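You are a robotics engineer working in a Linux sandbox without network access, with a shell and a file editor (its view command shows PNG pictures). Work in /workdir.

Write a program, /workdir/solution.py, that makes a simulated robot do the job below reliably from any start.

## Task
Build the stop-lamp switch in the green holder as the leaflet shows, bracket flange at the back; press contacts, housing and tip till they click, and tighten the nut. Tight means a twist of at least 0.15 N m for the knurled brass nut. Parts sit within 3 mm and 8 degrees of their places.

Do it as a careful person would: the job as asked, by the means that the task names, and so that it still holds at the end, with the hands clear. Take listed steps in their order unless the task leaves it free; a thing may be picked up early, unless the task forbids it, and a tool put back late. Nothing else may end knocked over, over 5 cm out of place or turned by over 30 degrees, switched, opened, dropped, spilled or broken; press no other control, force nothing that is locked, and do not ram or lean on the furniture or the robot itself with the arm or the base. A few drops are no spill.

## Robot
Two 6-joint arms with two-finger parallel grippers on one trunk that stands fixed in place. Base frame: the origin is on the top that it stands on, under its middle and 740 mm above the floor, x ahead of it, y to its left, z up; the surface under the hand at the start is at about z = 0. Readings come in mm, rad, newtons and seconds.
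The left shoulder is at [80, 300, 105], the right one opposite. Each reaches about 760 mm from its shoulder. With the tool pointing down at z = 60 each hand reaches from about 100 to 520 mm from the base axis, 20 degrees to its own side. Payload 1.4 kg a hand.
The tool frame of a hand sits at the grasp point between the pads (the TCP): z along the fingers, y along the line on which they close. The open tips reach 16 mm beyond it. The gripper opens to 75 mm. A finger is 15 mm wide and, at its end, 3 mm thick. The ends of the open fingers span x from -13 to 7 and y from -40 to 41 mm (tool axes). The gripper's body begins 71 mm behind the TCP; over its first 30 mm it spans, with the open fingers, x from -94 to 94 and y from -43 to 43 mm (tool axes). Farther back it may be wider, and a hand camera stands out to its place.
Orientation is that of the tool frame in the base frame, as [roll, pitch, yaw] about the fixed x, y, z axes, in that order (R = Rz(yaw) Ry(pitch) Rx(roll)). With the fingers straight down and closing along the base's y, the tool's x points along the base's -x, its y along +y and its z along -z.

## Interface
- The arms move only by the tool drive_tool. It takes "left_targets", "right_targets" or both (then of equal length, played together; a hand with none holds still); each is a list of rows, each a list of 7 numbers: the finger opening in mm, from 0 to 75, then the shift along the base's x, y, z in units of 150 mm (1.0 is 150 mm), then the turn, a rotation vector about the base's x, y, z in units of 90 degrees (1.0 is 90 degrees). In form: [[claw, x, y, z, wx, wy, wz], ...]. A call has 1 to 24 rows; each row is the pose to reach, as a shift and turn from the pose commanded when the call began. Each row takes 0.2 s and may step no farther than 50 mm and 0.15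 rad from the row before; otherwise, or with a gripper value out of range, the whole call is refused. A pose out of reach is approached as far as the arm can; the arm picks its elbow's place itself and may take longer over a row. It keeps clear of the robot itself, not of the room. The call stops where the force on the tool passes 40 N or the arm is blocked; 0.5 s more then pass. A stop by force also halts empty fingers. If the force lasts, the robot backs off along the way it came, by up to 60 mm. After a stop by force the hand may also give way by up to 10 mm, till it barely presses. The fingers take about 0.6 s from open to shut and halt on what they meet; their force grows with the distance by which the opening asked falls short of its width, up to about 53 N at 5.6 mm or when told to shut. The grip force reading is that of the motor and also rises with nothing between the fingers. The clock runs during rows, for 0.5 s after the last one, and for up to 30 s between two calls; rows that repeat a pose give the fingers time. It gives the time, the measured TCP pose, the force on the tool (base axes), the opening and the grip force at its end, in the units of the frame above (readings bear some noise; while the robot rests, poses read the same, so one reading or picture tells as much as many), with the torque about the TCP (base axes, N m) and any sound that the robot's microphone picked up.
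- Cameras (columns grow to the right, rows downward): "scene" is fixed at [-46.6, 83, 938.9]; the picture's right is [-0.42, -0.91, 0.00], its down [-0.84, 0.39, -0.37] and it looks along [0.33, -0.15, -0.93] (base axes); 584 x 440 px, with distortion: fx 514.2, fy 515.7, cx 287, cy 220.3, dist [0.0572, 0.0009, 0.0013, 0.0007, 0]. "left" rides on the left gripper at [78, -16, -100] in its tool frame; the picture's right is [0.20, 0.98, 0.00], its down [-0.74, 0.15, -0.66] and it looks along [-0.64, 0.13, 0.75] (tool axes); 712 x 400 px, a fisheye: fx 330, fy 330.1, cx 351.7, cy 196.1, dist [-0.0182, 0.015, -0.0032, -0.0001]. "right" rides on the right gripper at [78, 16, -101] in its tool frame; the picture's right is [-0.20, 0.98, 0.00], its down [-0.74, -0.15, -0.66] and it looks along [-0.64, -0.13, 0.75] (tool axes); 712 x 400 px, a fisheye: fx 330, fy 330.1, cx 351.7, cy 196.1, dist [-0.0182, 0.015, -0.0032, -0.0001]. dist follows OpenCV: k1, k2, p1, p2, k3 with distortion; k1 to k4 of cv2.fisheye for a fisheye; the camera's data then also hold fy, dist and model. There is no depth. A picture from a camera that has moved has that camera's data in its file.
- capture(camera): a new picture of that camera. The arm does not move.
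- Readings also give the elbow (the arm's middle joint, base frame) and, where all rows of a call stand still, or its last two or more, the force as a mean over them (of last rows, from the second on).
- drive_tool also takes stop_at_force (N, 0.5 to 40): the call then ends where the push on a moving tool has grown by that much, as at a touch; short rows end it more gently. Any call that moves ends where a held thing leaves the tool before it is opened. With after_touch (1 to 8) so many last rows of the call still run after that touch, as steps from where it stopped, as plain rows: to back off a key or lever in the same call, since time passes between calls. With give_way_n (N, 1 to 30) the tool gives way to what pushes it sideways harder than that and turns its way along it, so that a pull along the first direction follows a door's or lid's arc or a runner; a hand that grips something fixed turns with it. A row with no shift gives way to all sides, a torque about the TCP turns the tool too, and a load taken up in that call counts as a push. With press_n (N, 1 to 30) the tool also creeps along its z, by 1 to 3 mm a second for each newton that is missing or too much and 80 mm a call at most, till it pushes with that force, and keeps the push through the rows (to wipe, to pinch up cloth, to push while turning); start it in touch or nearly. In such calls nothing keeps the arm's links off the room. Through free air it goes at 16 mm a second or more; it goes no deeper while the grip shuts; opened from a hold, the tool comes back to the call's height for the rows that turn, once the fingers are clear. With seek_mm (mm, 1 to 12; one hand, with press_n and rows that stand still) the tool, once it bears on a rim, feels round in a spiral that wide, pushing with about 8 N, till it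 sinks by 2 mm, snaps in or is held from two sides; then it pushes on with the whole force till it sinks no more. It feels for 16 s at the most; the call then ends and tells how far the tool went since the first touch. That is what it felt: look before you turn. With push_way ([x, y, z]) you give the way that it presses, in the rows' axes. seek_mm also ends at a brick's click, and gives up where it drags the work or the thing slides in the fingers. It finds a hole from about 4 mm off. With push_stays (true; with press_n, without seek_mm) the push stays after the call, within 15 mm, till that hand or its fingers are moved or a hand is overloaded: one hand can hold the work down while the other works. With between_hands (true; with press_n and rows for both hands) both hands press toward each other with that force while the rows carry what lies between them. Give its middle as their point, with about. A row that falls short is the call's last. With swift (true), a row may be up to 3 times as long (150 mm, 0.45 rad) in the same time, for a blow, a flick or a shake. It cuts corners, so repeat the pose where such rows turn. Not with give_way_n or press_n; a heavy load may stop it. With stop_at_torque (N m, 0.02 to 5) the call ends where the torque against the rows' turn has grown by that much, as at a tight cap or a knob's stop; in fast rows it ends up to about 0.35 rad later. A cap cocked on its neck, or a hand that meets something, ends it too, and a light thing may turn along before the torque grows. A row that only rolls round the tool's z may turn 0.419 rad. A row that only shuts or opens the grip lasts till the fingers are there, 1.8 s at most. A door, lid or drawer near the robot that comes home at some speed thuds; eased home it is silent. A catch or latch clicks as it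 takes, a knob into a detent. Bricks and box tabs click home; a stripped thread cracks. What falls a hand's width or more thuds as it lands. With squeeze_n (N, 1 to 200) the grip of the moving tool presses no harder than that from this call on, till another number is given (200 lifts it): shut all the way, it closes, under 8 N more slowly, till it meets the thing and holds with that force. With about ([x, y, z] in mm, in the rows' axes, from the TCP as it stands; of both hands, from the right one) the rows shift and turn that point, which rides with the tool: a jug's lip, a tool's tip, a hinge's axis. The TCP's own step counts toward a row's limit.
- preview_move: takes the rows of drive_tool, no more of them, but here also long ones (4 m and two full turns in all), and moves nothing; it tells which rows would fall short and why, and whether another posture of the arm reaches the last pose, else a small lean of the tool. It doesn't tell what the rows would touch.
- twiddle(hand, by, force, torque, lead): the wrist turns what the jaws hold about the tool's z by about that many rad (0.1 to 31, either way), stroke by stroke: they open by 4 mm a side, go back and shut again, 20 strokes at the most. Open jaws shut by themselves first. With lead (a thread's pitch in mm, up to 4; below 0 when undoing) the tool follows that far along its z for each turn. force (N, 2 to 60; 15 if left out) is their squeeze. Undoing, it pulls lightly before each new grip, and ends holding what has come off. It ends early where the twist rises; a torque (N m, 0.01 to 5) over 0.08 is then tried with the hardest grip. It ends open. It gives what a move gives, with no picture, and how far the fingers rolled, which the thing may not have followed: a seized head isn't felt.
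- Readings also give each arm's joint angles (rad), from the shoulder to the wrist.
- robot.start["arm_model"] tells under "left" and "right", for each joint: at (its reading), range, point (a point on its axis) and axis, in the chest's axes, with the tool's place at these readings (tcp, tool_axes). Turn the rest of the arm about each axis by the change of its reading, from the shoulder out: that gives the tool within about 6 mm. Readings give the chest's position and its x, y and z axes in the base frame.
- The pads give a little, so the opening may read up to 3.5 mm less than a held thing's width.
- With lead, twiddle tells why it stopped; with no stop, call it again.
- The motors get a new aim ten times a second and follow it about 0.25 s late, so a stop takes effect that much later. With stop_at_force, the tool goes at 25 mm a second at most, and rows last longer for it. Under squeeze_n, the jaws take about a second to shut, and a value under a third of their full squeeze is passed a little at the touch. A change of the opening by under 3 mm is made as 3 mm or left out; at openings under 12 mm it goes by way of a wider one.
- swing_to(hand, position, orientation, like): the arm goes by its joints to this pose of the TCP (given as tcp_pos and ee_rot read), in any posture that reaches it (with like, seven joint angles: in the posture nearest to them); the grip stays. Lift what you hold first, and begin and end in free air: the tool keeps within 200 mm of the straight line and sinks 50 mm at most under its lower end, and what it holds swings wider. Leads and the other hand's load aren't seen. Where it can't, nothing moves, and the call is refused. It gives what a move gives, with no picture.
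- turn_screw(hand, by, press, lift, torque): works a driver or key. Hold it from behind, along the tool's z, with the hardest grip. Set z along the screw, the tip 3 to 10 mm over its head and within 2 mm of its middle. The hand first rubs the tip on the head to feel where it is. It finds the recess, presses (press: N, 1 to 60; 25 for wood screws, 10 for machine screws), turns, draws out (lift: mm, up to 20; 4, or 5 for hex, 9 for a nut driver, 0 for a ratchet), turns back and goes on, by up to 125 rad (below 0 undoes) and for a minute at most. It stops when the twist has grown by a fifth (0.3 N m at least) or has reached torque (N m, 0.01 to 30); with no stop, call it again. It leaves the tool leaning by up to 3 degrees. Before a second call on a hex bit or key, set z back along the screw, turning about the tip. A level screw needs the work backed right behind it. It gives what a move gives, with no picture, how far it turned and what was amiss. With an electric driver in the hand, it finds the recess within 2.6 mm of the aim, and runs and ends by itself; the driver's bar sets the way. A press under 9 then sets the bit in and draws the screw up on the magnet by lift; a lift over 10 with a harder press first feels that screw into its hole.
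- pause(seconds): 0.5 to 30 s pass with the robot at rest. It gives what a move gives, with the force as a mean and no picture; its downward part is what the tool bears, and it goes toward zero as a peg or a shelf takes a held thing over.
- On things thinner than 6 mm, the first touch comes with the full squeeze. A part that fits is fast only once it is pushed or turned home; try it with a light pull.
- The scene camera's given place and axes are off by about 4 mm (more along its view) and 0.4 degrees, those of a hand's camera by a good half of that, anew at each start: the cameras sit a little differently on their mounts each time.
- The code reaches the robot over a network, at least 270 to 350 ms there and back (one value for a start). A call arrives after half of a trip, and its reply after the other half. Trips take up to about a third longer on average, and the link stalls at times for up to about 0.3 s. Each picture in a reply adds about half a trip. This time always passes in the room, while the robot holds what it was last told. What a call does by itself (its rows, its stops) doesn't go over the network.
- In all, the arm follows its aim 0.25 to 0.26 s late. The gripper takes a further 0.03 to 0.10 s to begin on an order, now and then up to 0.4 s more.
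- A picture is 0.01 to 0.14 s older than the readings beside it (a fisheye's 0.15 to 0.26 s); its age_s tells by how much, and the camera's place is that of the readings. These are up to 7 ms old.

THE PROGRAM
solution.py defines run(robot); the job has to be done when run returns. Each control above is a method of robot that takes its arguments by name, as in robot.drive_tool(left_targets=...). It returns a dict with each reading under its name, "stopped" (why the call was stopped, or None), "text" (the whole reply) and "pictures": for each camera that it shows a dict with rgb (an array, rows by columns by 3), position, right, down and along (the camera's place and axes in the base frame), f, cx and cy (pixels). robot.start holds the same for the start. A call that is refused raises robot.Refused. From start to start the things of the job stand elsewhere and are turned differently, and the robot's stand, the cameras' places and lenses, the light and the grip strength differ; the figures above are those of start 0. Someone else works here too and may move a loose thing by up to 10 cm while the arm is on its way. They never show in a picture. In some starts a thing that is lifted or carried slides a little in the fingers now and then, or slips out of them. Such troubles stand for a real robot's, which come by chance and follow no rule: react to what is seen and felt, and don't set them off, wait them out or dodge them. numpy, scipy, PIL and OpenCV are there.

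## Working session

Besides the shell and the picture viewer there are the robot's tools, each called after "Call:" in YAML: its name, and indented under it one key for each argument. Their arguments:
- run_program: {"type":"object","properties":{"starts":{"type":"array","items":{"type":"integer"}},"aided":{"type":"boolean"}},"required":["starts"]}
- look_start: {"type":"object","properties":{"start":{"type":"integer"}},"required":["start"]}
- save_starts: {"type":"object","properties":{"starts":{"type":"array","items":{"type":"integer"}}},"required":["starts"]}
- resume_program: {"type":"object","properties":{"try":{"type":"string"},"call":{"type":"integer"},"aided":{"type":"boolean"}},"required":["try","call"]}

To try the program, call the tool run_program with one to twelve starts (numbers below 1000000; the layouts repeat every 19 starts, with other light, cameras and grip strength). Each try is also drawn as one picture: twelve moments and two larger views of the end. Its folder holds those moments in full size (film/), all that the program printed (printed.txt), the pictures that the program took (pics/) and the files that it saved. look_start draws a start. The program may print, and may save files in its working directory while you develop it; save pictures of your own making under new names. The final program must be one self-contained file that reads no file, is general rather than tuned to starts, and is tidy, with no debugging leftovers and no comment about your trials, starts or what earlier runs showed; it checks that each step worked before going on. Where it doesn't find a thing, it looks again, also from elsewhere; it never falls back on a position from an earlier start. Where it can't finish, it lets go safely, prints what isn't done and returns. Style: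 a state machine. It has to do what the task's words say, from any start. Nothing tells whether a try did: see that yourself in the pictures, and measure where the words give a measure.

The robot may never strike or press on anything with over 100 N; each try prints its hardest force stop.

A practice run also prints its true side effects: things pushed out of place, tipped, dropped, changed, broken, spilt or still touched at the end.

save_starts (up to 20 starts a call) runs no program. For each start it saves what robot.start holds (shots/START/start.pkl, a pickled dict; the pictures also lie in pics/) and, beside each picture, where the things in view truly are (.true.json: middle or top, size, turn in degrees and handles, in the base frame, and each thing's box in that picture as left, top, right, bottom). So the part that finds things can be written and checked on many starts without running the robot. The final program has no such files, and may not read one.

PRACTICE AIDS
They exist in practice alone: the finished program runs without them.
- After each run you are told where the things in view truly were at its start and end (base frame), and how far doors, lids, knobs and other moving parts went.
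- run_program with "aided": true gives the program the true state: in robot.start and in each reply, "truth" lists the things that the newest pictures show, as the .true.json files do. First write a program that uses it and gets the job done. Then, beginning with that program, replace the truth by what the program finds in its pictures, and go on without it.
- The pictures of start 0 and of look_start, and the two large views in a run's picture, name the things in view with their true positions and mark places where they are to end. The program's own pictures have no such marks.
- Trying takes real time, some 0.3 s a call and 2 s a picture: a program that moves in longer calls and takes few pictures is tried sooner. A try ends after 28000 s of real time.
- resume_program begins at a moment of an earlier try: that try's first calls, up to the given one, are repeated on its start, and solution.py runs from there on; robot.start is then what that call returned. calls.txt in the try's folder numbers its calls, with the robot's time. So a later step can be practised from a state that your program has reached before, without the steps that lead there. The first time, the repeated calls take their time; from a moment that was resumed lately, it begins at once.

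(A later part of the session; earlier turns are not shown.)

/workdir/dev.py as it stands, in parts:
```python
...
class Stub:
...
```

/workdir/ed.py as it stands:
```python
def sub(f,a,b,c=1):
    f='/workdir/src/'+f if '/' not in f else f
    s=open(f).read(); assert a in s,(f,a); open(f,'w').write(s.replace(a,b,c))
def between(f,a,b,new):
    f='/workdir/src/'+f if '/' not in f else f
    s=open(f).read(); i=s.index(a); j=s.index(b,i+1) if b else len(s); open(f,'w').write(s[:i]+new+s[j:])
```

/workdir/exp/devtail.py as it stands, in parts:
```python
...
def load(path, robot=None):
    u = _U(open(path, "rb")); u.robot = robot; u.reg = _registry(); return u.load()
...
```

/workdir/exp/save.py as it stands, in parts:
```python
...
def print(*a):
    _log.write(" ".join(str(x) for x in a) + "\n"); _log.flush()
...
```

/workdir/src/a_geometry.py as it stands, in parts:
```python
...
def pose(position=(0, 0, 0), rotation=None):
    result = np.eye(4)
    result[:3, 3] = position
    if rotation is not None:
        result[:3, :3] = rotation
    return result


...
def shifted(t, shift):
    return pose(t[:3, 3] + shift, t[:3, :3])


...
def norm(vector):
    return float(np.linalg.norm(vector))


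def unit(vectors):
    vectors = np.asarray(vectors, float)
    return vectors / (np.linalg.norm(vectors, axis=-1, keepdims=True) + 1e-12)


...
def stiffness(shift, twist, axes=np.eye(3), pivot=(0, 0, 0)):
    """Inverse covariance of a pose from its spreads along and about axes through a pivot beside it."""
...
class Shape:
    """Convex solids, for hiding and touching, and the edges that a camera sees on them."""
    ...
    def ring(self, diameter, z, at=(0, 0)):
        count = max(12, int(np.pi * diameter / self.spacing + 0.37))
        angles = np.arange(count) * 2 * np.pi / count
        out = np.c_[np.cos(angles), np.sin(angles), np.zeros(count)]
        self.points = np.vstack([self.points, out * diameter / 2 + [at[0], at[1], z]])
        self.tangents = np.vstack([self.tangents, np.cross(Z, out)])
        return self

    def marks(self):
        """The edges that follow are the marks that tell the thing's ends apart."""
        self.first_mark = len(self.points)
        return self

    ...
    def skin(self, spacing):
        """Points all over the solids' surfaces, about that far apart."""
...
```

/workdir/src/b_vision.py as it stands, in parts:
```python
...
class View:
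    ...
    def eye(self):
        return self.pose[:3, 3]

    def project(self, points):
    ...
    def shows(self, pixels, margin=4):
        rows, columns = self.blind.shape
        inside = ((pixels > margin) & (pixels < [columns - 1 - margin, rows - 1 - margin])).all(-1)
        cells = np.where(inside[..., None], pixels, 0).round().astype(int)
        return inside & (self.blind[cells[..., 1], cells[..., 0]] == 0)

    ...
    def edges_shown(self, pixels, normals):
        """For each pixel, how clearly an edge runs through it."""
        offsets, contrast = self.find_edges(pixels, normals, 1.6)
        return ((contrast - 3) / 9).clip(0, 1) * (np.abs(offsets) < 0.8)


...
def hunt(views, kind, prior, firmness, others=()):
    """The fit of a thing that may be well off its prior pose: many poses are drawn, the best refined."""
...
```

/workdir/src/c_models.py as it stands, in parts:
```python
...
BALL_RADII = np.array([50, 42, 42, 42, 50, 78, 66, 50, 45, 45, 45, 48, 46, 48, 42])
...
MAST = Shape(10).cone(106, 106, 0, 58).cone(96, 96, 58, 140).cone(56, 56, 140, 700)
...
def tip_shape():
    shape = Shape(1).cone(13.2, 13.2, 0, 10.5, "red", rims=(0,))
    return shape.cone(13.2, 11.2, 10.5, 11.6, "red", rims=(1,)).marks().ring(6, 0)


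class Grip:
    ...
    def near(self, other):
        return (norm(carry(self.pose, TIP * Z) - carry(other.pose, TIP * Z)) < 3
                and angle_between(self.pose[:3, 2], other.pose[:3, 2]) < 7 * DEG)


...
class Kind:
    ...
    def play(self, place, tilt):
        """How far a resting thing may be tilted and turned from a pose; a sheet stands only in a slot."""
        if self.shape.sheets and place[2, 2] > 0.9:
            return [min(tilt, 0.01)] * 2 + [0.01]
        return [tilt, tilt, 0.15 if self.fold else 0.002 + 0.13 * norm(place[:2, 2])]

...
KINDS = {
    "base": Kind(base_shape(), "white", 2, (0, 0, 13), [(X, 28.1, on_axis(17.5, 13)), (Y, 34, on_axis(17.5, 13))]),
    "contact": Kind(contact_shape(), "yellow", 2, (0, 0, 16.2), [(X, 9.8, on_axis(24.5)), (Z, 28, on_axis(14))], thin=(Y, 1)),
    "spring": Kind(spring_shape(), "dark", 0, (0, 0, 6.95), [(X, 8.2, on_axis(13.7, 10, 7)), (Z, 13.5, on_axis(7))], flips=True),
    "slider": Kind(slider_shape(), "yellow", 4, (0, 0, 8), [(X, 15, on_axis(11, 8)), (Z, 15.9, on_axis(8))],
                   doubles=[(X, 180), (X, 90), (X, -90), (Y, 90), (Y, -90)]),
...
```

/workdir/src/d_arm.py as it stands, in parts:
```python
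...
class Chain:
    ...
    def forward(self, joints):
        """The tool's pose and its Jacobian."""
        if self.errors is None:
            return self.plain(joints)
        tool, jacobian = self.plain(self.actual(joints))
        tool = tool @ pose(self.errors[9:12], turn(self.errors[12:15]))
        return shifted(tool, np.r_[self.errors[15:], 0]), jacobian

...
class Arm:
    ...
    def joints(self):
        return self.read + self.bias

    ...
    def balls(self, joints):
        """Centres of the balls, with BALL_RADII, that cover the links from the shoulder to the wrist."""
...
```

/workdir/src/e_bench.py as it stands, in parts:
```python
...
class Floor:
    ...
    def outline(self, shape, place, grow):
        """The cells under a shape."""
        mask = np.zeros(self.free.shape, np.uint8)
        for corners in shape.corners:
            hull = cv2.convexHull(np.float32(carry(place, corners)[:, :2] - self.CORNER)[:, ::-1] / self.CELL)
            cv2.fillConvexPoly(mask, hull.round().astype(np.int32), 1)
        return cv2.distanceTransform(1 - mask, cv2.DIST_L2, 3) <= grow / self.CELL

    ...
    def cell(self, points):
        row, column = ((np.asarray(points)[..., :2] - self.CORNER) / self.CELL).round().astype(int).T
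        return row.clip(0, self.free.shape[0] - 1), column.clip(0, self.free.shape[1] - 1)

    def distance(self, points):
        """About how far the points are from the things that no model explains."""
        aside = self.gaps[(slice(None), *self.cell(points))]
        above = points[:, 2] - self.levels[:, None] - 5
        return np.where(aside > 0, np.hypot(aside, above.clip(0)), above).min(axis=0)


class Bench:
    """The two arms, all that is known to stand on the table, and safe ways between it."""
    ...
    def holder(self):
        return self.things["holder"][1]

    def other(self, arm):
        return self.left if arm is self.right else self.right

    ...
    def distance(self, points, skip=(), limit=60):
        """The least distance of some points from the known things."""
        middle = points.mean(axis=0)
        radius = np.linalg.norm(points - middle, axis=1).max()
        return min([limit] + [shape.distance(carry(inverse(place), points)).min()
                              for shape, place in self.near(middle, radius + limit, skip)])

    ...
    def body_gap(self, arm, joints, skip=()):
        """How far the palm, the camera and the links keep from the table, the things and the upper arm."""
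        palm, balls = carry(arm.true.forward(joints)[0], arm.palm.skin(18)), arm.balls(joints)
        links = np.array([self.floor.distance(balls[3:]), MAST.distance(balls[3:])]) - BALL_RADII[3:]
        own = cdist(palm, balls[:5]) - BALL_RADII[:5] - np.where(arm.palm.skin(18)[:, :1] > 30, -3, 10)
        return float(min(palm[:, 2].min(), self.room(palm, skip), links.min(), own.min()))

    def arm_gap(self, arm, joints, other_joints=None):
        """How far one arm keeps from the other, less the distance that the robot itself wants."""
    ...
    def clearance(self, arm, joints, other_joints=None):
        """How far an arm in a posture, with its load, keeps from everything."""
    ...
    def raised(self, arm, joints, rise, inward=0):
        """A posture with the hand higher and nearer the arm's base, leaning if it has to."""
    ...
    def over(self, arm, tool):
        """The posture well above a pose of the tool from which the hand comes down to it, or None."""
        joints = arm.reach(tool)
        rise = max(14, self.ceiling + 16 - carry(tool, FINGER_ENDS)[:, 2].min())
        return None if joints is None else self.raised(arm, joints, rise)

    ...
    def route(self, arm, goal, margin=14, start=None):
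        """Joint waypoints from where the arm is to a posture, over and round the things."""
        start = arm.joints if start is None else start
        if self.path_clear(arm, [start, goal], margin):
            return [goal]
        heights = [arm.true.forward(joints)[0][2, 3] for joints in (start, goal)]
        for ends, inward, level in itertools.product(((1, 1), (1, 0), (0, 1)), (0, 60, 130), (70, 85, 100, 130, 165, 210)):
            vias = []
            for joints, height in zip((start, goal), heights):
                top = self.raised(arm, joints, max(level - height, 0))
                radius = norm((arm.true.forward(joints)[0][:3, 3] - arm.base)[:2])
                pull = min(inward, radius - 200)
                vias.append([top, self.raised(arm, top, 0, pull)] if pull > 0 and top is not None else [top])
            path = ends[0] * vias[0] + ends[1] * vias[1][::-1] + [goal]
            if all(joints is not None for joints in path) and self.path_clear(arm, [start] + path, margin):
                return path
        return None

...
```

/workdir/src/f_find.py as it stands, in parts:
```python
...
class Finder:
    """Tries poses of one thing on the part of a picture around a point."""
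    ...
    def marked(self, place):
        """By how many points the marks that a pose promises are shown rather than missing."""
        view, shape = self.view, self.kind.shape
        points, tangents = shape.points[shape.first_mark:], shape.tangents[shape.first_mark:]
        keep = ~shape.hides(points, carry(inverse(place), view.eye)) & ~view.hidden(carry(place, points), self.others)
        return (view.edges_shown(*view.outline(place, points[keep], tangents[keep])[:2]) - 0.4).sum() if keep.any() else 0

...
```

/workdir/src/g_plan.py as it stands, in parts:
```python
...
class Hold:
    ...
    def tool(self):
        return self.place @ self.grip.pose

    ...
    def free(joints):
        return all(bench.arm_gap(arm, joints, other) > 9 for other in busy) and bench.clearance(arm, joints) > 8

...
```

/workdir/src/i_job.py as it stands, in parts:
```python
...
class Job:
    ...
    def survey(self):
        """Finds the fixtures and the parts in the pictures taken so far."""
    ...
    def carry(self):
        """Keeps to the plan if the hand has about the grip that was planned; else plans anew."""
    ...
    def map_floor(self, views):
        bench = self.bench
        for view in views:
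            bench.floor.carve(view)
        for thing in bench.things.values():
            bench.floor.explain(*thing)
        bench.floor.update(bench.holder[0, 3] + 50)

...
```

```bash
cd /workdir && cat > t4.py <<'EOF'
from dev import *
import dev
ims=[]
for r,c in (('033_start29','0191_bracket_recover'),('033_start29','0210_bracket_recover'),('033_start24','0564_plunger_recover')):
    job=load(f'runs/{r}/ck/{c}.pkl',Stub())['job']; b=job.bench; a=b.right
    pal=carry(a.tool,a.palm.skin(18)); balls=a.balls(a.joints)
    print(r,c,a.tool[:3,3].round(),a.joints.round(2),'palm min y',pal[:,1].min().round(),pal[pal[:,1].argmin()].round(),'balls',(balls[:,1]-BALL_RADII).min().round(),'body',b.body_gap(a,a.joints),'clear',b.clearance(a,a.joints))
    h=b.floor.heights; im=cv2.cvtColor(np.uint8(255-np.clip(h,0,255)),cv2.COLOR_GRAY2BGR); im[~b.floor.free&(h==0)]=(200,255,200)
    for p in pal: im[b.floor.cell(p)]=(0,0,255)
    ims.append(cv2.resize(im[20:160,:240][::-1,::-1],None,fx=2.2,fy=2.2,interpolation=cv2.INTER_NEAREST))
    print('wall y',[int(b.floor.cells[i,(h[i]==600).sum()][1]) for i in (60,90,110,130)])
cv2.imwrite('v/a.png',np.hstack(ims))
EOF
python3 t4.py; ls runs/033_start29/film | head -20; grep -n "^19[01]\b\|^189" runs/033_start29/calls.txt | cut -c1-150
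```

```text
033_start29 0191_bracket_recover [ 306. -374.   84.] [-0.02 -0.02  2.05  1.14  1.74 -1.32] palm min y -451.0 [ 289. -451.  187.] balls -376.0 body 10.0 clear -0.01817450856663072
wall y [-440, -460, -460, -460]
033_start29 0210_bracket_recover [ 306. -365.  141.] [ 0.01 -0.16  1.95  1.33  1.73 -1.69] palm min y -451.0 [ 285. -451.  242.] balls -376.0 body 10.0 clear 10.0
wall y [-440, -460, -460, -460]
033_start24 0564_plunger_recover [95. 68. 37.] [1.4  0.4  1.67 0.97 1.63 1.47] palm min y 4.0 [164.   4. 111.] balls -336.0 body 21.897062117204328 clear -26.426141225411705
wall y [-440, -444, -444, -444]
00_0s.png
01_34s.png
02_90s.png
03_155s.png
04_215s.png
05_320s.png
06_546s.png
07_763s.png
08_943s.png
09_1102s.png
10_1361s.png
11_1532s.png
189:189 457.2 s drive_tool
190:190 457.5 s capture
191:191 459.5 s drive_tool
```

View /workdir/v/a.png

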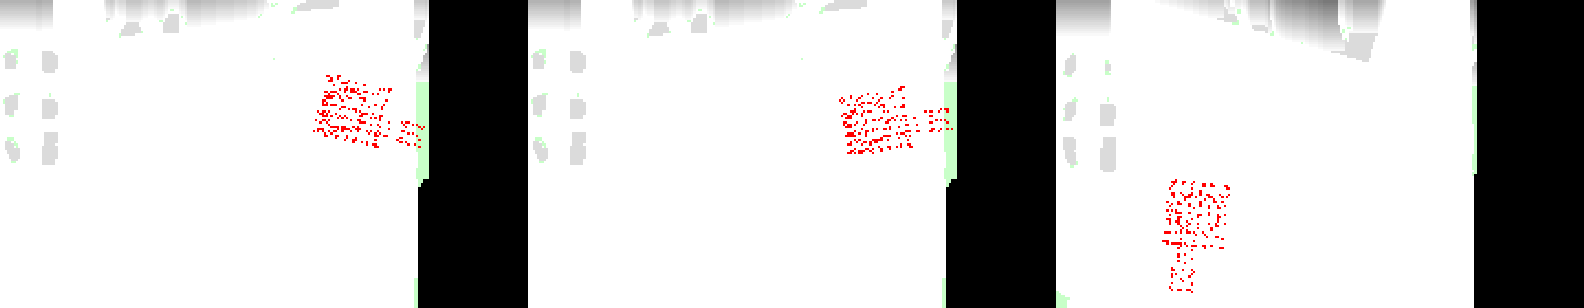

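```bash
cd /workdir && cat > t4.py <<'EOF'
from dev import *
import dev
ims=[]
for r in ('033_start29','033_start24','033_start31','033_start26'):
    job=load(sorted(glob.glob(f'runs/{r}/ck/*survey.pkl'))[0],Stub())['job']; b=job.bench
    f=b.floor.free; y0=b.holder[1,3]
    print(r,len(job.views),y0.round(),[ (int(b.floor.cells[i,0][0]),int(b.floor.cells[i,f[i].argmax()][1])) for i in range(50,170,10)])
    v=[v for v in job.views if v.arm is b.right or v.arm.side=='right']
    v=min(v,key=lambda v:v.eye[1]+200*v.pose[1,2])
    im=v.rgb[...,::-1].copy() if hasattr(v,'rgb') else None
    if im is None: print(vars(v).keys()); break
    for y,c in ((-440,(0,255,0)),(-460,(0,0,255)),(-480,(255,0,0))):
        P=np.array([[x,y+y0+80,0] for x in range(100,600,8)],float); px=v.project(P)
        for p in px[v.shows(px)]: cv2.circle(im,tuple(map(int,p)),1,c,-1)
    ims.append(im)
cv2.imwrite('v/a.png',np.vstack([np.hstack(ims[:2]),np.hstack(ims[2:])]))
EOF
python3 t4.py
```

```text
033_start29 31 -79.0 [(80, -436), (120, -436), (160, -436), (200, -436), (240, -432), (280, -432), (320, -428), (360, -424), (400, -428), (440, -432), (480, -432), (520, -432)]
033_start24 31 -82.0 [(80, -436), (120, -436), (160, -436), (200, -436), (240, -436), (280, -436), (320, -436), (360, -436), (400, -436), (440, -436), (480, -432), (520, -432)]
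033_start31 30 -184.0 [(80, -540), (120, -536), (160, -540), (200, -540), (240, -532), (280, -524), (320, -540), (360, -540), (400, -540), (440, -540), (480, -540), (520, -540)]
033_start26 31 -70.0 [(80, -420), (120, -388), (160, -392), (200, -396), (240, -396), (280, -420), (320, -420), (360, -420), (400, -420), (440, -424), (480, -424), (520, -424)]
```

View /workdir/v/a.png

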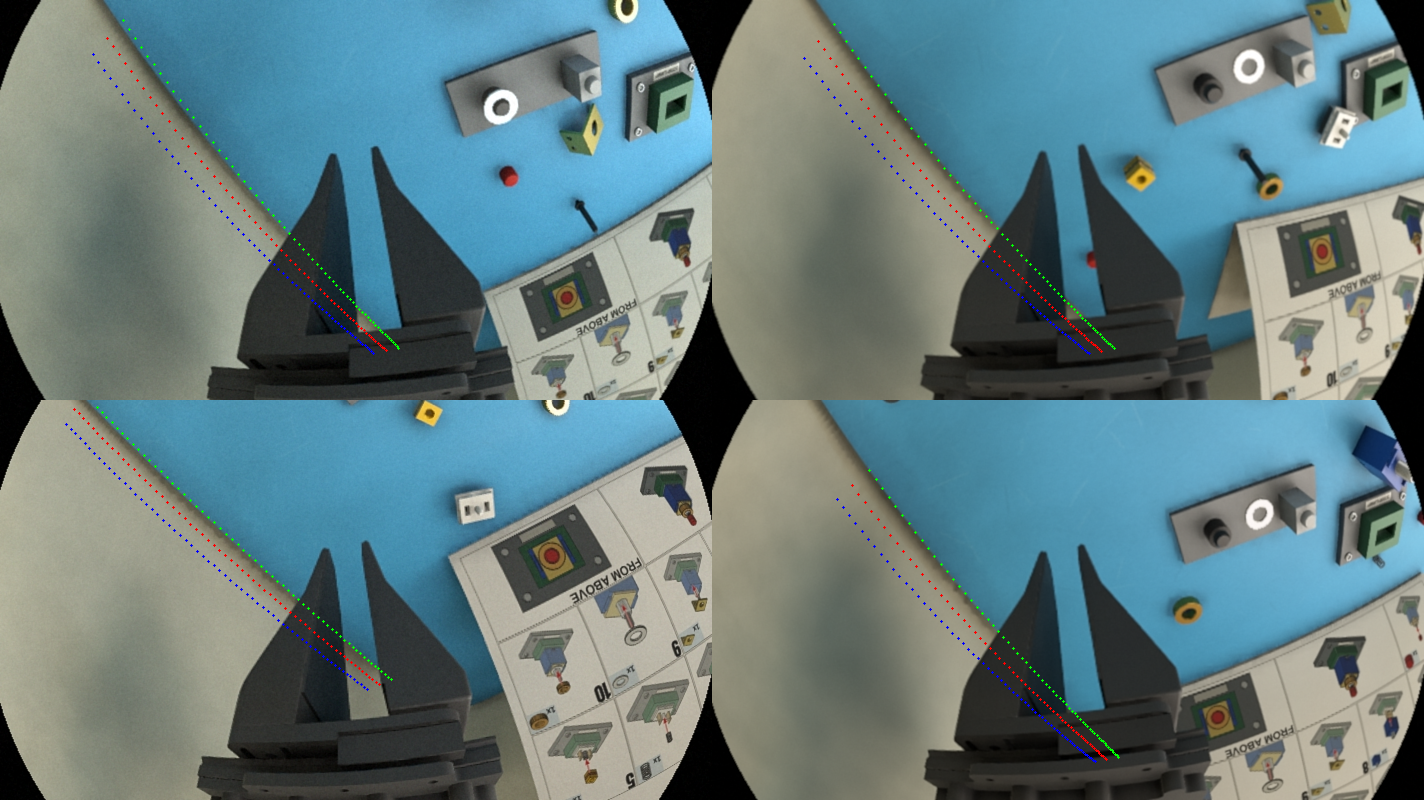

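```bash
cd /workdir && cat > p.py <<'EOF'
from ed import *
between('e_bench.py', "        beside = cv2.dilate(np.uint8(self.free & (self", "        thin = np.uint8", """        edges = self.cells[0, self.free[(self.cells[:, 0, 0] > 170) & (self.cells[:, 0, 0] < 440)].argmax(axis=1), 1]
        wall = self.cells[..., 1] <= np.clip(np.median(edges) - 8, -620, -428)
""")
EOF
python3 p.py; cat > t4.py <<'EOF'
from dev import *
import dev, copy
for r in sorted(glob.glob('runs/033_start*')):
    c=sorted(glob.glob(r+'/ck/*_plan.pkl'))
    job=load(c[-1],Stub())['job']; b=job.bench; job.map_floor([]); print(int(b.holder[1,3]),int(b.floor.cells[90,(b.floor.heights[90]==600).sum()-1][1]),end='; ')
print()
for r,c in (('033_start24','0566_plunger_put_down'),('033_start33','0605_slider_put_down')):
    job=load(f'runs/{r}/ck/{c}.pkl',Stub())['job']; b=job.bench; h=job.hold; a=h.arm
    goal=b.over(a,shifted(h.tool,h.site.lift*Z))
    print(r,a.side,'now',a.tool[:3,3].round(),a.joints.round(2),'clear',round(b.clearance(a,a.joints)),'goal',h.tool[:3,3].round(),goal.round(2),round(b.clearance(a,goal)),'other',b.other(a).tool[:3,3].round())
    for s in np.linspace(0,1,11):
        q=a.joints+s*(goal-a.joints); tool=a.true.forward(q)[0]
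        pal=carry(tool,a.palm.skin(18))
        print('  ',tool[:3,3].round(),'clr %.0f body %.0f arm %.0f mast %.0f'%(b.clearance(a,q),b.body_gap(a,q),b.arm_gap(a,q),MAST.distance(pal).min()))
EOF
python3 t4.py
```

```text
-77 -440; -83 -448; -79 -444; -82 -444; -70 -436; -78 -444; -88 -452; -184 -548; -89 -452; 
033_start24 right now [94. 76. 74.] [1.41 0.39 1.55 1.1  1.63 1.49] clear 11 goal [ 135. -117.   18.] [ 1.35 -0.19  2.17  1.06  1.53 -0.84] 14 other [250. 371. 125.]
   [94. 76. 74.] clr 11 body 23 arm 75 mast 23
   [92. 52. 78.] clr 6 body 6 arm 86 mast 6
   [92. 27. 82.] clr -20 body -20 arm 96 mast -20
   [94.  3. 84.] clr -11 body -11 arm 107 mast -11
   [ 98. -20.  86.] clr 2 body 2 arm 119 mast 2
   [103. -42.  87.] clr 10 body 10 arm 131 mast 10
   [110. -61.  87.] clr 22 body 22 arm 145 mast 22
   [116. -79.  86.] clr 22 body 22 arm 159 mast 22
   [123. -94.  84.] clr 17 body 17 arm 173 mast 17
   [ 130. -106.   81.] clr 18 body 19 arm 187 mast 19
   [ 135. -117.   77.] clr 14 body 34 arm 202 mast 34
033_start33 left now [262. -47.  74.] [ 1.35  0.4   1.74  0.95  2.1  -1.68] clear 12 goal [144. -64.  24.] [1.45 0.42 1.49 1.34 2.06 1.8 ] 9 other [ 253. -298.  127.]
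   [262. -47.  74.] clr 12 body 49 arm 64 mast 72
   [254. -34.  77.] clr 14 body 47 arm 61 mast 64
   [241. -23.  78.] clr 13 body 44 arm 59 mast 70
   [226. -15.  78.] clr 11 body 41 arm 57 mast 71
   [209. -11.  77.] clr 8 body 38 arm 56 mast 67
   [192. -12.  75.] clr 5 body 35 arm 55 mast 43
   [176. -17.  73.] clr 2 body 6 arm 55 mast 6
   [162. -26.  72.] clr -16 body -16 arm 55 mast -16
   [152. -38.  72.] clr -17 body -17 arm 56 mast -17
   [146. -51.  74.] clr 4 body 16 arm 57 mast 16
   [144. -64.  78.] clr 9 body 20 arm 58 mast 30
```

```bash
cd /workdir && cat > p.py <<'EOF'
from ed import *
between('e_bench.py', "        for ends, inward, level in itertools.product(", "            path = ends[0]", """        detours = (0, 1), (60, 1), (130, 1), (0, 0.75), (0, 0.5)
        for ends, (inward, swing), level in itertools.product(((1, 1), (1, 0), (0, 1)), detours, (70, 85, 100, 130, 165, 210)):
            vias = []
            for joints, height in zip((start, goal), heights):
                top = self.raised(arm, joints, max(level - height, 0))
                pull = min(inward, norm((arm.true.forward(joints)[0][:3, 3] - arm.base)[:2]) - 200)
                vias.append([top])
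                if top is not None and (pull > 0 or swing < 1):
                    vias[-1].append(self.raised(arm, top, 0, pull) if pull > 0 else top * [swing, 1, 1, 1, 1, 1])
""")
sub('e_bench.py', '"""Joint waypoints from where the arm is to a posture, over and round the things."""', '''"""Joint waypoints from where the arm is to a posture, over and round the things.

        A detour draws the hand inward, or keeps only a share of the arm's swing toward the mast.
        """''')
EOF
python3 p.py; cat > t4.py <<'EOF'
from dev import *
for r,c in (('033_start24','0564_plunger_put_down'),('033_start24','0566_plunger_put_down'),('033_start33','0604_slider_put_down'),('033_start33','0605_slider_put_down')):
    job=load(f'runs/{r}/ck/{c}.pkl',Stub())['job']; b=job.bench; h=job.hold; a=h.arm
    goal=b.over(a,shifted(h.tool,h.site.lift*Z)); t=time.time()
    p=b.route(a,goal); print(p and [a.true.forward(q)[0][:3,3].round() for q in p], time.time()-t)
EOF
python3 t4.py; ./lr 033_start20 203 300 190 | grep -vE "weigh|== |shut|locate" | tail -32;  ./lr 033_start31 216 420 150 | grep -E "FOUND|DROP|TROU" 
```

```text
[array([95., 68., 85.]), array([222.,  37.,  85.]), array([ 196., -124.,   85.]), array([124., -91.,  85.]), array([124., -91.,  77.])] 0.509667158126831
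[array([94., 76., 85.]), array([224.,  44.,  85.]), array([ 194., -149.,   85.]), array([ 135., -117.,   85.]), array([ 135., -117.,   77.])] 0.40811586380004883
[array([261., -47., 100.]), array([361.,  39., 100.]), array([264., -10., 100.]), array([144., -64., 100.]), array([144., -64.,  78.])] 0.5050079822540283
[array([262., -47., 100.]), array([362.,  39., 100.]), array([264., -10., 100.]), array([144., -64., 100.]), array([144., -64.,  78.])] 0.501638650894165
[213] way 17.8 72585 146 {left <-3.1 239.6 7.5 t90 y25> c0.0 lean0 cl26 w15 o24 d0.0 tip[ 0.   4.5 10.2]} {left <-163.1 18.3 7.5 t90 y20> c5.0 lean0 cl20 w15 o20 d0.0 tip[ 0.   4.5 10.2]} {l
[215] sight 0.92 [34, -10, -3, 3, -11, -4] True (0.3 0.4 0.6 | -0.2 -0.1 0.8)
[218] sight 0.88 [34, -10, 2, 4, -11, 6] True (-0.1 0.7 0.3 | -0.0 -0.3 0.4)
[220] sight 0.84 [27, -16, -10, 3, -11, -8] True (-0.2 -3.5 0.8 | -0.1 0.0 -0.2)
[226] carry {left <-163.1 18.3 7.5 t90 y20> c5.0 lean0 cl20 w15 o20 d0.0 tip[ 0.   4.5 10.2]}
[236] FOUND slider [156. -52.   8.] <-163.1 18.3 7.5 t90 y20> true [154.0, -52.0, 8.0] t90 y-160.0
[236] way 12.7 18762 8 {right <-163.1 18.3 7.5 t90 y-160> c3.0 lean30 cl-160 w15 o24 d0.0 tip[ 0.  -4.3  9.4]} {right <-0.0 0.0 38.6 t0 y180> c9.7 lean60 cl-180 w15 o20 d0.0 tip[ 0.  -4.3  9
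[239] sight 0.74 [5, -12, -1, -1, -18, -17] True (1.7 1.9 1.1 | 0.1 -0.0 0.6)
[241] sight 0.77 [15, -4, 15, 20, -10, -7] True (-2.1 7.0 7.9 | -84.4 -31.7 -0.2)
[242] FOUND slider [158. -51.   8.] <-163.5 27.2 15.5 t180 y20> true [154.0, -52.0, 8.0] t90 y-160.0
[242] way 24.4 81522 75 {right <-163.5 27.2 15.5 t180 y110> c2.1 lean30 cl110 w15 o24 d0.0 tip[ 0.   2.9 11.5]} {right <-166.7 28.2 15.0 t123 y-160> c9.7 lean27 cl-160 w15 o24 d0.0 tip[ 0.  
[244] sight 0.91 [-5, 0, 25, -1, -9, -4] True (2.5 -5.9 -6.8 | 84.4 30.2 -0.9)
[245] FOUND slider [158. -49.   8.] <-161.0 21.3 7.6 t90 y19> true [154.0, -52.0, 8.0] t90 y-160.0
[245] way 11.4 72717 109 {right <-161.0 21.3 7.6 t90 y-161> c1.0 lean23 cl-161 w15 o24 d0.0 tip[ 0.  -4.5 10. ]} {right <-165.9 25.8 3.8 t30 y110> c10.3 lean37 cl110 w15 o24 d0.0 tip[ 0.  -4
[247] sight 0.78 [12, -7, 20, 12, -10, -2] True (-3.0 6.6 -8.1 | 84.9 29.7 0.8)
[248] FOUND slider [158. -50.   8.] <-164.0 27.9 -0.5 t1 y20> true [154.0, -52.0, 8.0] t90 y-160.0
[248] way 0.0 498 2 {right <-164.0 27.9 -0.5 t1 y-160> c0.0 lean1 cl-160 w15 o24 d0.0 tip[ 0.  -0.8  6.5]} {right <-0.0 0.0 38.6 t0 y90> c0.0 lean0 cl90 w15 o20 d0.0 tip[ 0.  -0.8  6.5]}
[250] sight 0.85 [2, 0, -7, 24, -7, -5] True (2.6 -7.3 8.7 | -84.6 -30.5 -0.2)
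[251] FOUND slider [158. -50.   8.] <-161.5 20.6 7.6 t90 y20> true [154.0, -52.0, 8.0] t90 y-160.0
[251] way 11.3 72717 107 {right <-161.5 20.6 7.6 t90 y-160> c1.0 lean23 cl-160 w15 o24 d0.0 tip[ 0.  -4.5 10. ]} {right <-165.9 25.8 3.8 t30 y180> c10.3 lean37 cl180 w15 o24 d0.0 tip[ 0.  -4
[253] sight 0.81 [32, 13, 16, 15, -9, -6] True (0.0 -0.1 -0.2 | 0.1 -0.0 0.6)
[256] sight 0.83 [35, 3, 18, 13, -20, -10] True (0.4 -0.2 -0.0 | -0.0 -0.0 -0.3)
[258] sight 0.79 [21, -13, -2, 2, -17, -21] True (-0.0 0.2 0.1 | -0.2 -0.1 -0.1)
[268] carry {right <-165.9 25.8 3.8 t30 y180> c10.3 lean37 cl180 w15 o24 d0.0 tip[ 0.  -4.5 10. ]}
[284] inspect slider 0.92 <-163.1 25.4 -0.0 t0 y0>
[284] FOUND slider [159. -52.   8.] <-163.1 25.4 -0.0 t0 y0> true [154.0, -55.0, 8.0] t0 y180.0
[284] way 0.0 510 2 {right <-163.1 25.4 -0.0 t0 y90> c0.0 lean0 cl90 w15 o24 d0.0 tip[ 0.  -0.8  6.5]} {right <-0.0 0.0 38.6 t0 y90> c0.0 lean0 cl90 w15 o20 d0.0 tip[ 0.  -0.8  6.5]}
[286] sight 0.94 [42, -8, 0, -11, 3, 8] True (0.2 -0.4 1.0 | -0.1 0.1 -0.2)
[288] sight 0.93 [39, -15, -5, -7, -4, 2] True (0.3 0.2 0.1 | 0.0 0.1 -0.2)
[290] sight 0.86 [27, -22, -16, -14, -19, -9] True (0.0 -0.1 -0.0 | 0.0 0.0 -0.2)
[297] carry {right <-0.0 0.0 38.6 t0 y90> c0.0 lean0 cl90 w15 o20 d0.0 tip[ 0.  -0.8  6.5]}
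[299] CYCLE ok slider 3 tries 5.0 calls 95 true [318.0, -79.0, 77.0] t1 y180.0
[217] DROP <47.7 79.7 59.2 t25 y52>
[223] FOUND tip [350. -84.   6.] <27.7 100.0 11.6 t180 y-0> true [346.0, -80.0, 6.0] t180 y-7.0
[265] FOUND tip [123. -41.   6.] <-196.5 149.6 6.5 t90 y-19> true [118.0, -34.0, 7.0] t88 y165.0
[312] FOUND tip [ 228. -196.    6.] <-89.0 -14.8 6.5 t90 y59> true [223.0, -190.0, 7.0] t88 y57.0
[318] FOUND tip [ 227. -194.    6.] <-99.7 -6.5 6.5 t90 y55> true [223.0, -190.0, 7.0] t88 y57.0
[342] FOUND tip [ 228. -196.    6.] <-94.0 -5.7 6.5 t90 y179> true [223.0, -193.0, 7.0] t88 y0.0
[354] FOUND tip [ 228. -196.    6.] <-94.7 -17.7 6.5 t90 y178> true [223.0, -193.0, 7.0] t88 y1.0
[358] FOUND tip [ 227. -197.    6.] <-94.7 -6.4 6.4 t90 y179> true [223.0, -193.0, 7.0] t88 y1.0
[367] FOUND tip [ 228. -196.    6.] <-94.8 -17.8 6.5 t91 y177> true [223.0, -193.0, 7.0] t88 y1.0
[371] FOUND tip [ 227. -197.    6.] <-94.7 -6.3 6.4 t89 y178> true [223.0, -193.0, 7.0] t88 y1.0
[403] FOUND tip [ 230. -198.    6.] <-92.3 -13.7 0.0 t0 y-0> true [225.0, -194.0, 6.0] t0 y-136.0
```

```bash
cd /workdir && ./lr 033_start31 306 403 130 | grep -E "sight|FOUND|inspect|shut"; grep -n "def marked" -A22 src/f_find.py; ls runs/033_start31/snap | awk -F_ '$1>=312 && $1<=372' | grep jpg | tr '\n' ' '
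```

```text
[312] FOUND tip [ 228. -196.    6.] <-89.0 -14.8 6.5 t90 y59> true [223.0, -190.0, 7.0] t88 y57.0
[315] sight 0.75 [-3, -4] True (-1.5 1.9 0.2 | -0.0 -0.0 -3.1)
[317] sight 0.91 [-7, -4] True (-9.2 6.4 0.2 | 102.6 147.6 -0.0)
[318] FOUND tip [ 227. -194.    6.] <-99.7 -6.5 6.5 t90 y55> true [223.0, -190.0, 7.0] t88 y57.0
[320] sight 0.91 [0, -11] True (-0.0 -0.0 -0.0 | -0.0 -0.1 -0.2)
[322] sight 0.89 [0, -12] True (-0.2 0.1 0.1 | -0.0 -0.1 0.8)
[324] sight 0.79 [0, -10] True (-0.0 0.2 0.0 | -0.0 -0.0 -1.5)
[329] shut 11.9 13.2 37.6
[342] FOUND tip [ 228. -196.    6.] <-94.0 -5.7 6.5 t90 y179> true [223.0, -193.0, 7.0] t88 y0.0
[345] sight 0.68 [2, -4] True (-0.5 -0.6 0.1 | -0.0 0.0 -0.3)
[348] sight 0.7 [-4, -4] True (-0.0 0.1 0.2 | -0.1 0.0 0.3)
[353] sight 0.75 [-4, -4] True (-0.2 -11.6 0.1 | 179.8 -5.2 -0.0)
[354] FOUND tip [ 228. -196.    6.] <-94.7 -17.7 6.5 t90 y178> true [223.0, -193.0, 7.0] t88 y1.0
[357] sight 0.93 [-7, -4] True (-0.0 11.4 -0.1 | 179.9 -4.9 -0.0)
[358] FOUND tip [ 227. -197.    6.] <-94.7 -6.4 6.4 t90 y179> true [223.0, -193.0, 7.0] t88 y1.0
[361] sight 0.7 [-1, -4] True (0.2 0.1 0.0 | -0.0 0.0 -1.0)
[363] sight 0.69 [-3, -4] True (0.0 0.3 0.2 | -0.1 0.0 0.3)
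[366] sight 0.71 [-6, -4] True (-0.3 -11.8 0.1 | 179.7 -7.3 -0.0)
[367] FOUND tip [ 228. -196.    6.] <-94.8 -17.8 6.5 t91 y177> true [223.0, -193.0, 7.0] t88 y1.0
[370] sight 0.93 [-7, -4] True (0.1 11.5 -0.2 | 179.9 -7.0 -0.0)
[371] FOUND tip [ 227. -197.    6.] <-94.7 -6.3 6.4 t89 y178> true [223.0, -193.0, 7.0] t88 y1.0
[374] sight 0.7 [-1, -4] True (0.2 0.0 0.1 | -0.0 0.0 -0.9)
[376] sight 0.71 [-3, -4] True (0.0 0.3 0.1 | -0.1 0.0 0.7)
[378] sight 0.73 [-2, -4] True (0.0 0.1 0.2 | -0.1 0.0 0.5)
[383] shut 11.6 13.2 51.2
[403] inspect tip 0.84 <-92.3 -13.7 0.0 t0 y-0>
[403] FOUND tip [ 230. -198.    6.] <-92.3 -13.7 0.0 t0 y-0> true [225.0, -194.0, 6.0] t0 y-136.0
175:    def marked(self, place):
176-        """By how many points the marks that a pose promises are shown rather than missing."""
177-        view, shape = self.view, self.kind.shape
178-        points, tangents = shape.points[shape.first_mark:], shape.tangents[shape.first_mark:]
179-        keep = ~shape.hides(points, carry(inverse(place), view.eye)) & ~view.hidden(carry(place, points), self.others)
180-        return (view.edges_shown(*view.outline(place, points[keep], tangents[keep])[:2]) - 0.4).sum() if keep.any() else 0
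181-
182-    def refind(self, place):
183-        return self.judge(self.slide(place)[1])
184-
185-    def best(self, rests, levels=None):
186-        """The best of all turns of some rests, on the table or on a fixture."""
187-        tries = []
188-        for rest in rests:
189-            height = carry(rest, self.kind.centre)[2]
190-            for level in self.levels(height) if levels is None else levels:
191-                foot = self.view.at_height(self.pixel, level + height) - height * Z
192-                tries += [self.slide(pose(foot, turn(Z * yaw)) @ rest) for yaw in self.kind.yaws(rest)]
193-        tries.sort(key=lambda t: -t[0])
194-        return max((self.judge(place) for _, place in tries[:4]), key=lambda t: t[0])
195-
196-    def levels(self, height):
197-        levels = {0.0}
0315_tip_take.jpg 0317_tip_take.jpg 0320_tip_take.jpg 0322_tip_take.jpg 0324_tip_take.jpg 0331_tip_grasp.jpg 0333_tip_put_down.jpg 0345_tip_take.jpg 0348_tip_take.jpg 0353_tip_take.jpg 0357_tip_take.jpg 0361_tip_take.jpg 0363_tip_take.jpg 0366_tip_take.jpg 0370_tip_take.jpg 
```

```bash
cd /workdir && grep -n "^def snap" -A22 exp/devtail.py | head -30; cat > t4.py <<'EOF'
from dev import *
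ims=[]
for c in ('0315','0317','0345','0353','0357','0366','0370'):
    d=load(f'runs/033_start31/snap/{c}_tip_take.pkl',Stub()) 
    v=d['views'][0]; shape,place=d['things'][0] if 'things' in d else list(d.values())[-1][0]
    p=v.project(carry(place,[0,0,6.]))
    cr=cv2.getRectSubPix(v.rgb[...,::-1].copy(),(50,50),tuple(map(float,p)))
    ims.append(cv2.resize(cr,None,fx=4.5,fy=4.5,interpolation=cv2.INTER_CUBIC))
cv2.imwrite('v/a.png',np.hstack(ims))
EOF
python3 t4.py
```

```text
33:def snap(job, views, things):
34-    if not Dev.snaps: return
35-    os.makedirs("snap", exist_ok=True); shape, place = things[0]
36-    c = carry(place, np.vstack(shape.corners)); mid = (c.min(0) + c.max(0)) / 2; r = max(14, 0.75 * norm(np.ptp(c, axis=0)))
37-    others = [t for t in job.bench.near(mid, 90) if t[0] is not shape or norm(t[1][:3, 3] - place[:3, 3]) > 8]
38-    name = "snap/%04d_%s_%s" % (Dev.calls, job.step.name.replace(" ", ""), Dev.state)
39-    cv2.imwrite(name + ".jpg", np.hstack([overlay(v, things, mid, r * v.scale_at(mid), others=others) for v in views]), [1, 90])
40-    dump(dict(views=views, things=dict(job.bench.things), part=things[0], held=dict(job.bench.held)), name + ".pkl")
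41-def _registry():
42-    g = globals(); reg = {}
43-    for k, v in list(g.items()):
44-        if isinstance(v, Shape) or (isinstance(v, type) and v.__module__ == Shape.__module__): reg[k] = v
45-    for k, K in KINDS.items():
46-        reg["kind " + k] = K; reg.setdefault("shape " + k, K.shape)
47-    for s in STEPS: reg["step " + s.name] = s
48-    return reg
49-class _P(pickle.Pickler):
50-    def __init__(s, f, arms=True): super().__init__(f); s.ids = {id(v): k for k, v in reversed(_registry().items())}; s.arms = arms
51-    def persistent_id(s, o):
52-        if isinstance(o, Proxy): return "robot"
53-        if isinstance(o, Arm) and not s.arms: return "none"
54-        if isinstance(o, View): return ("view", view_data(o), {k: v for k, v in o.__dict__.items() if k not in ("tints", "rgb", "blind")})
55-        return s.ids.get(id(o))Traceback (most recent call last):
  File "/workdir/t4.py", line 5, in <module>
    v=d['views'][0]; shape,place=d['things'][0] if 'things' in d else list(d.values())[-1][0]
                                 ~~~~~~~~~~~^^^
KeyError: 0
```

```bash
cd /workdir && cat > t4.py <<'EOF'
from dev import *
ims=[];ims2=[]
for c in ('0315','0317','0345','0353','0357','0366','0370'):
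    d=load(f'runs/033_start31/snap/{c}_tip_take.pkl',Stub()) 
    v=d['views'][0]; shape,place=d['part']
    p=v.project(carry(place,[0,0,6.]))
    cr=cv2.getRectSubPix(v.rgb[...,::-1].copy(),(50,50),tuple(map(float,p)))
    im=cv2.resize(cr,None,fx=4.5,fy=4.5,interpolation=cv2.INTER_CUBIC); ims.append(im.copy())
    for q in v.project(carry(place,shape.points[shape.first_mark:])): cv2.circle(im,tuple(np.int32((q-p+25)*4.5)),1,(0,255,0),-1)
    ims2.append(im)
cv2.imwrite('v/a.png',np.vstack([np.hstack(ims),np.hstack(ims2)]))
EOF
python3 t4.py
```

```text
(no output)
```

View /workdir/v/a.png

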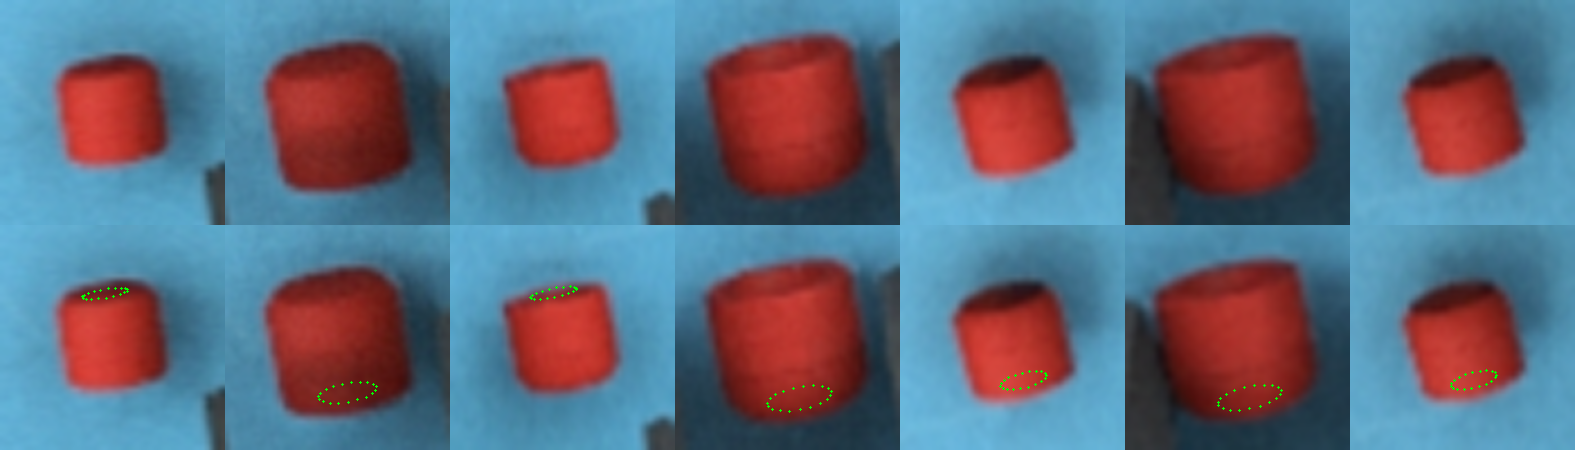

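```bash
cd /workdir && cat > t4.py <<'EOF'
from dev import *
import dev
S=[]
for f in sorted(glob.glob('runs/033_start31/snap/*_tip_take.pkl')+glob.glob('runs/033_start26/snap/*_tip_take.pkl')):
    d=load(f,Stub()); v=d['views'][0]; shape,place=d['part']; S.append((f,v,place))
ims=[];ims2=[]
up=[s for s in S if s[2][2,2]<-0.9][:7]
for f,v,place in up:
    p=v.project(carry(place,[0,0,6.]))
    cr=cv2.getRectSubPix(v.rgb[...,::-1].copy(),(50,50),tuple(map(float,p)))
    im=cv2.resize(cr,None,fx=4.5,fy=4.5,interpolation=cv2.INTER_CUBIC); ims.append(im.copy())
    for dia,c in ((13.2,(255,255,0)),(10.5,(0,255,0))):
      for q in v.project(carry(place,Shape(1).ring(dia,0).points)): cv2.circle(im,tuple(np.int32((q-p+25)*4.5)),1,c,-1)
    ims2.append(im)
    out=[]
    for dia in (5,6,7,8,9,9.5,10,10.5,11,11.5,12):
        r=Shape(1).ring(dia,0); out.append(round(float(v.edges_shown(*v.outline(place,r.points,r.tangents)[:2]).mean()),2))
    print(f[-22:],out)
cv2.imwrite('v/a.png',np.vstack([np.hstack(ims),np.hstack(ims2)]))
EOF
python3 t4.py
```

```text
snap/0652_tip_take.pkl [0.0, 0.42, 0.64, 0.56, 0.29, 0.07, 0.0, 0.0, 0.0, 0.0, 0.0]
snap/0654_tip_take.pkl [0.06, 0.31, 0.36, 0.57, 0.36, 0.0, 0.0, 0.0, 0.0, 0.0, 0.0]
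snap/0660_tip_take.pkl [0.01, 0.36, 0.14, 0.68, 0.46, 0.0, 0.0, 0.0, 0.0, 0.0, 0.0]
snap/0146_tip_take.pkl [0.31, 0.63, 0.45, 0.64, 0.54, 0.1, 0.0, 0.0, 0.0, 0.0, 0.0]
snap/0148_tip_take.pkl [0.21, 0.26, 0.13, 0.73, 0.5, 0.01, 0.0, 0.0, 0.0, 0.0, 0.01]
snap/0225_tip_take.pkl [0.25, 0.37, 0.36, 0.64, 0.21, 0.1, 0.0, 0.0, 0.0, 0.0, 0.0]
snap/0228_tip_take.pkl [0.06, 0.45, 0.12, 0.61, 0.57, 0.12, 0.0, 0.0, 0.0, 0.0, 0.0]
```

View /workdir/v/a.png

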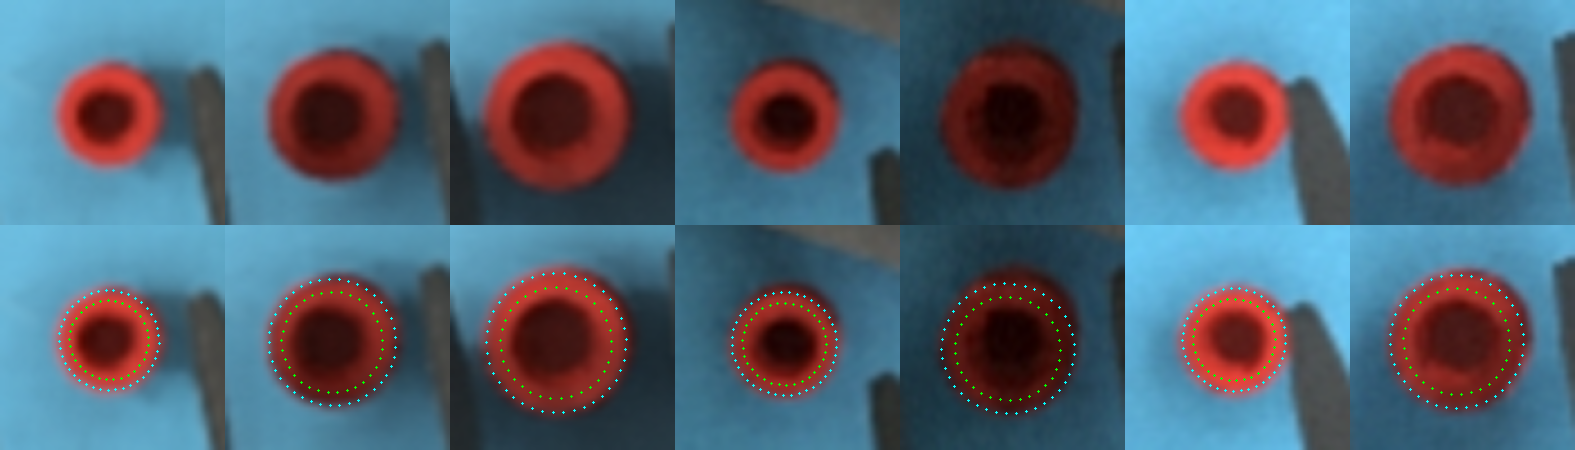

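```bash
cd /workdir && cat > p.py <<'EOF'
from ed import *
sub('c_models.py', ".marks().ring(6, 0)", ".marks().ring(8.3, 0)")
EOF
python3 p.py; cat > t4.py <<'EOF'
from dev import *
import dev
kind=KINDS['tip']; ims=[]
for f in sorted(glob.glob('runs/033_start31/snap/*_tip_take.pkl')+glob.glob('runs/033_start26/snap/*_tip_take.pkl')):
    d=load(f,Stub()); v=d['views'][0]; shape,old=d['part']
    if abs(old[2,2])>0.5: continue
    b=Bench.__new__(Bench); b.things=d['things']; b.held={}
    centre=carry(old,kind.centre); fi=Finder.__new__(Finder); fi.view=v; fi.kind=kind; fi.others=b.near(centre,100,('tip',)); out=[]
    for start in (old,old@kind.doubles[0]):
        fit=hunt([v],kind,start,stiffness([2,2,0.6],kind.play(start,0.012),pivot=centre-start[:3,3]),fi.others)
        out.append('m%5.1f a%.2f'%(fi.marked(fit.pose),fit.agreement))
    face=np.degrees(np.arcsin(unit(v.eye-centre)@-old[:3,2]))
    print(f[10:17],f[-17:-13],'open face %3.0f'%face,out)
    p=v.project(centre); cr=cv2.resize(cv2.getRectSubPix(v.rgb[...,::-1].copy(),(46,46),tuple(map(float,p))),None,fx=2.8,fy=2.8,interpolation=cv2.INTER_CUBIC)
    cv2.putText(cr,f[-16:-13]+' %.0f'%face,(2,12),0,0.45,(255,255,255)); ims.append(cr)
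while len(ims)%12: ims.append(ims[0]*0)
cv2.imwrite('v/a.png',np.vstack([np.hstack(ims[i:i+12]) for i in range(0,len(ims),12)]))
EOF
python3 t4.py
```

```text
tart26/ 0472 open face -47 ['m  0.0 a0.90', 'm-10.1 a0.54']
tart26/ 0475 open face -59 ['m  0.0 a0.79', 'm-10.4 a0.51']
tart26/ 0477 open face -64 ['m  0.0 a0.77', 'm-10.2 a0.52']
tart26/ 0538 open face -53 ['m  0.0 a0.88', 'm -7.3 a0.54']
tart26/ 0541 open face -66 ['m  0.0 a0.78', 'm-10.3 a0.52']
tart26/ 0543 open face -70 ['m  0.0 a0.78', 'm-10.4 a0.53']
tart26/ 0592 open face -13 ['m  0.0 a0.78', 'm  3.6 a0.88']
tart26/ 0596 open face   2 ['m 15.6 a0.66', 'm  0.0 a0.95']
tart26/ 0599 open face   3 ['m 15.2 a0.60', 'm  0.0 a0.86']
tart26/ 0610 open face   3 ['m 14.6 a0.58', 'm  0.0 a0.78']
tart26/ 0691 open face -52 ['m  0.0 a0.88', 'm -1.9 a0.63']
tart26/ 0693 open face -65 ['m  0.0 a0.75', 'm -9.2 a0.54']
tart26/ 0695 open face -70 ['m  0.0 a0.92', 'm -9.9 a0.55']
tart31/ 0091 open face -51 ['m  0.0 a0.89', 'm -2.7 a0.63']
tart31/ 0093 open face -64 ['m  0.0 a0.84', 'm-10.4 a0.56']
tart31/ 0095 open face -70 ['m  0.0 a0.84', 'm-10.1 a0.58']
tart31/ 0267 open face -45 ['m  0.0 a0.71', 'm  7.4 a0.84']
tart31/ 0272 open face -56 ['m  0.0 a0.66', 'm  7.0 a0.74']
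tart31/ 0279 open face -63 ['m  0.0 a0.60', 'm -0.2 a0.66']
tart31/ 0315 open face  13 ['m  0.6 a0.66', 'm  0.0 a0.91']
tart31/ 0317 open face -17 ['m  0.0 a0.95', 'm -3.0 a0.58']
tart31/ 0320 open face -24 ['m  0.0 a0.97', 'm  0.1 a0.59']
tart31/ 0322 open face -31 ['m  0.0 a0.92', 'm -6.6 a0.53']
tart31/ 0324 open face -34 ['m  0.0 a0.71', 'm -9.1 a0.50']
tart31/ 0345 open face  13 ['m  9.5 a0.62', 'm  0.0 a0.70']
tart31/ 0348 open face  16 ['m -0.6 a0.62', 'm  0.0 a0.68']
tart31/ 0353 open face -18 ['m  0.0 a0.64', 'm -2.4 a0.54']
tart31/ 0357 open face -17 ['m  0.0 a1.00', 'm -0.4 a0.62']
tart31/ 0361 open face  13 ['m  3.3 a0.63', 'm  0.0 a0.61']
tart31/ 0363 open face  16 ['m  2.9 a0.61', 'm  0.0 a0.67']
tart31/ 0366 open face -18 ['m  0.0 a0.59', 'm  0.5 a0.60']
tart31/ 0370 open face -18 ['m  0.0 a1.00', 'm -0.4 a0.57']
tart31/ 0374 open face  13 ['m  1.6 a0.62', 'm  0.0 a0.68']
tart31/ 0376 open face  16 ['m -0.8 a0.60', 'm  0.0 a0.64']
tart31/ 0378 open face  18 ['m -0.6 a0.60', 'm  0.0 a0.63']
```

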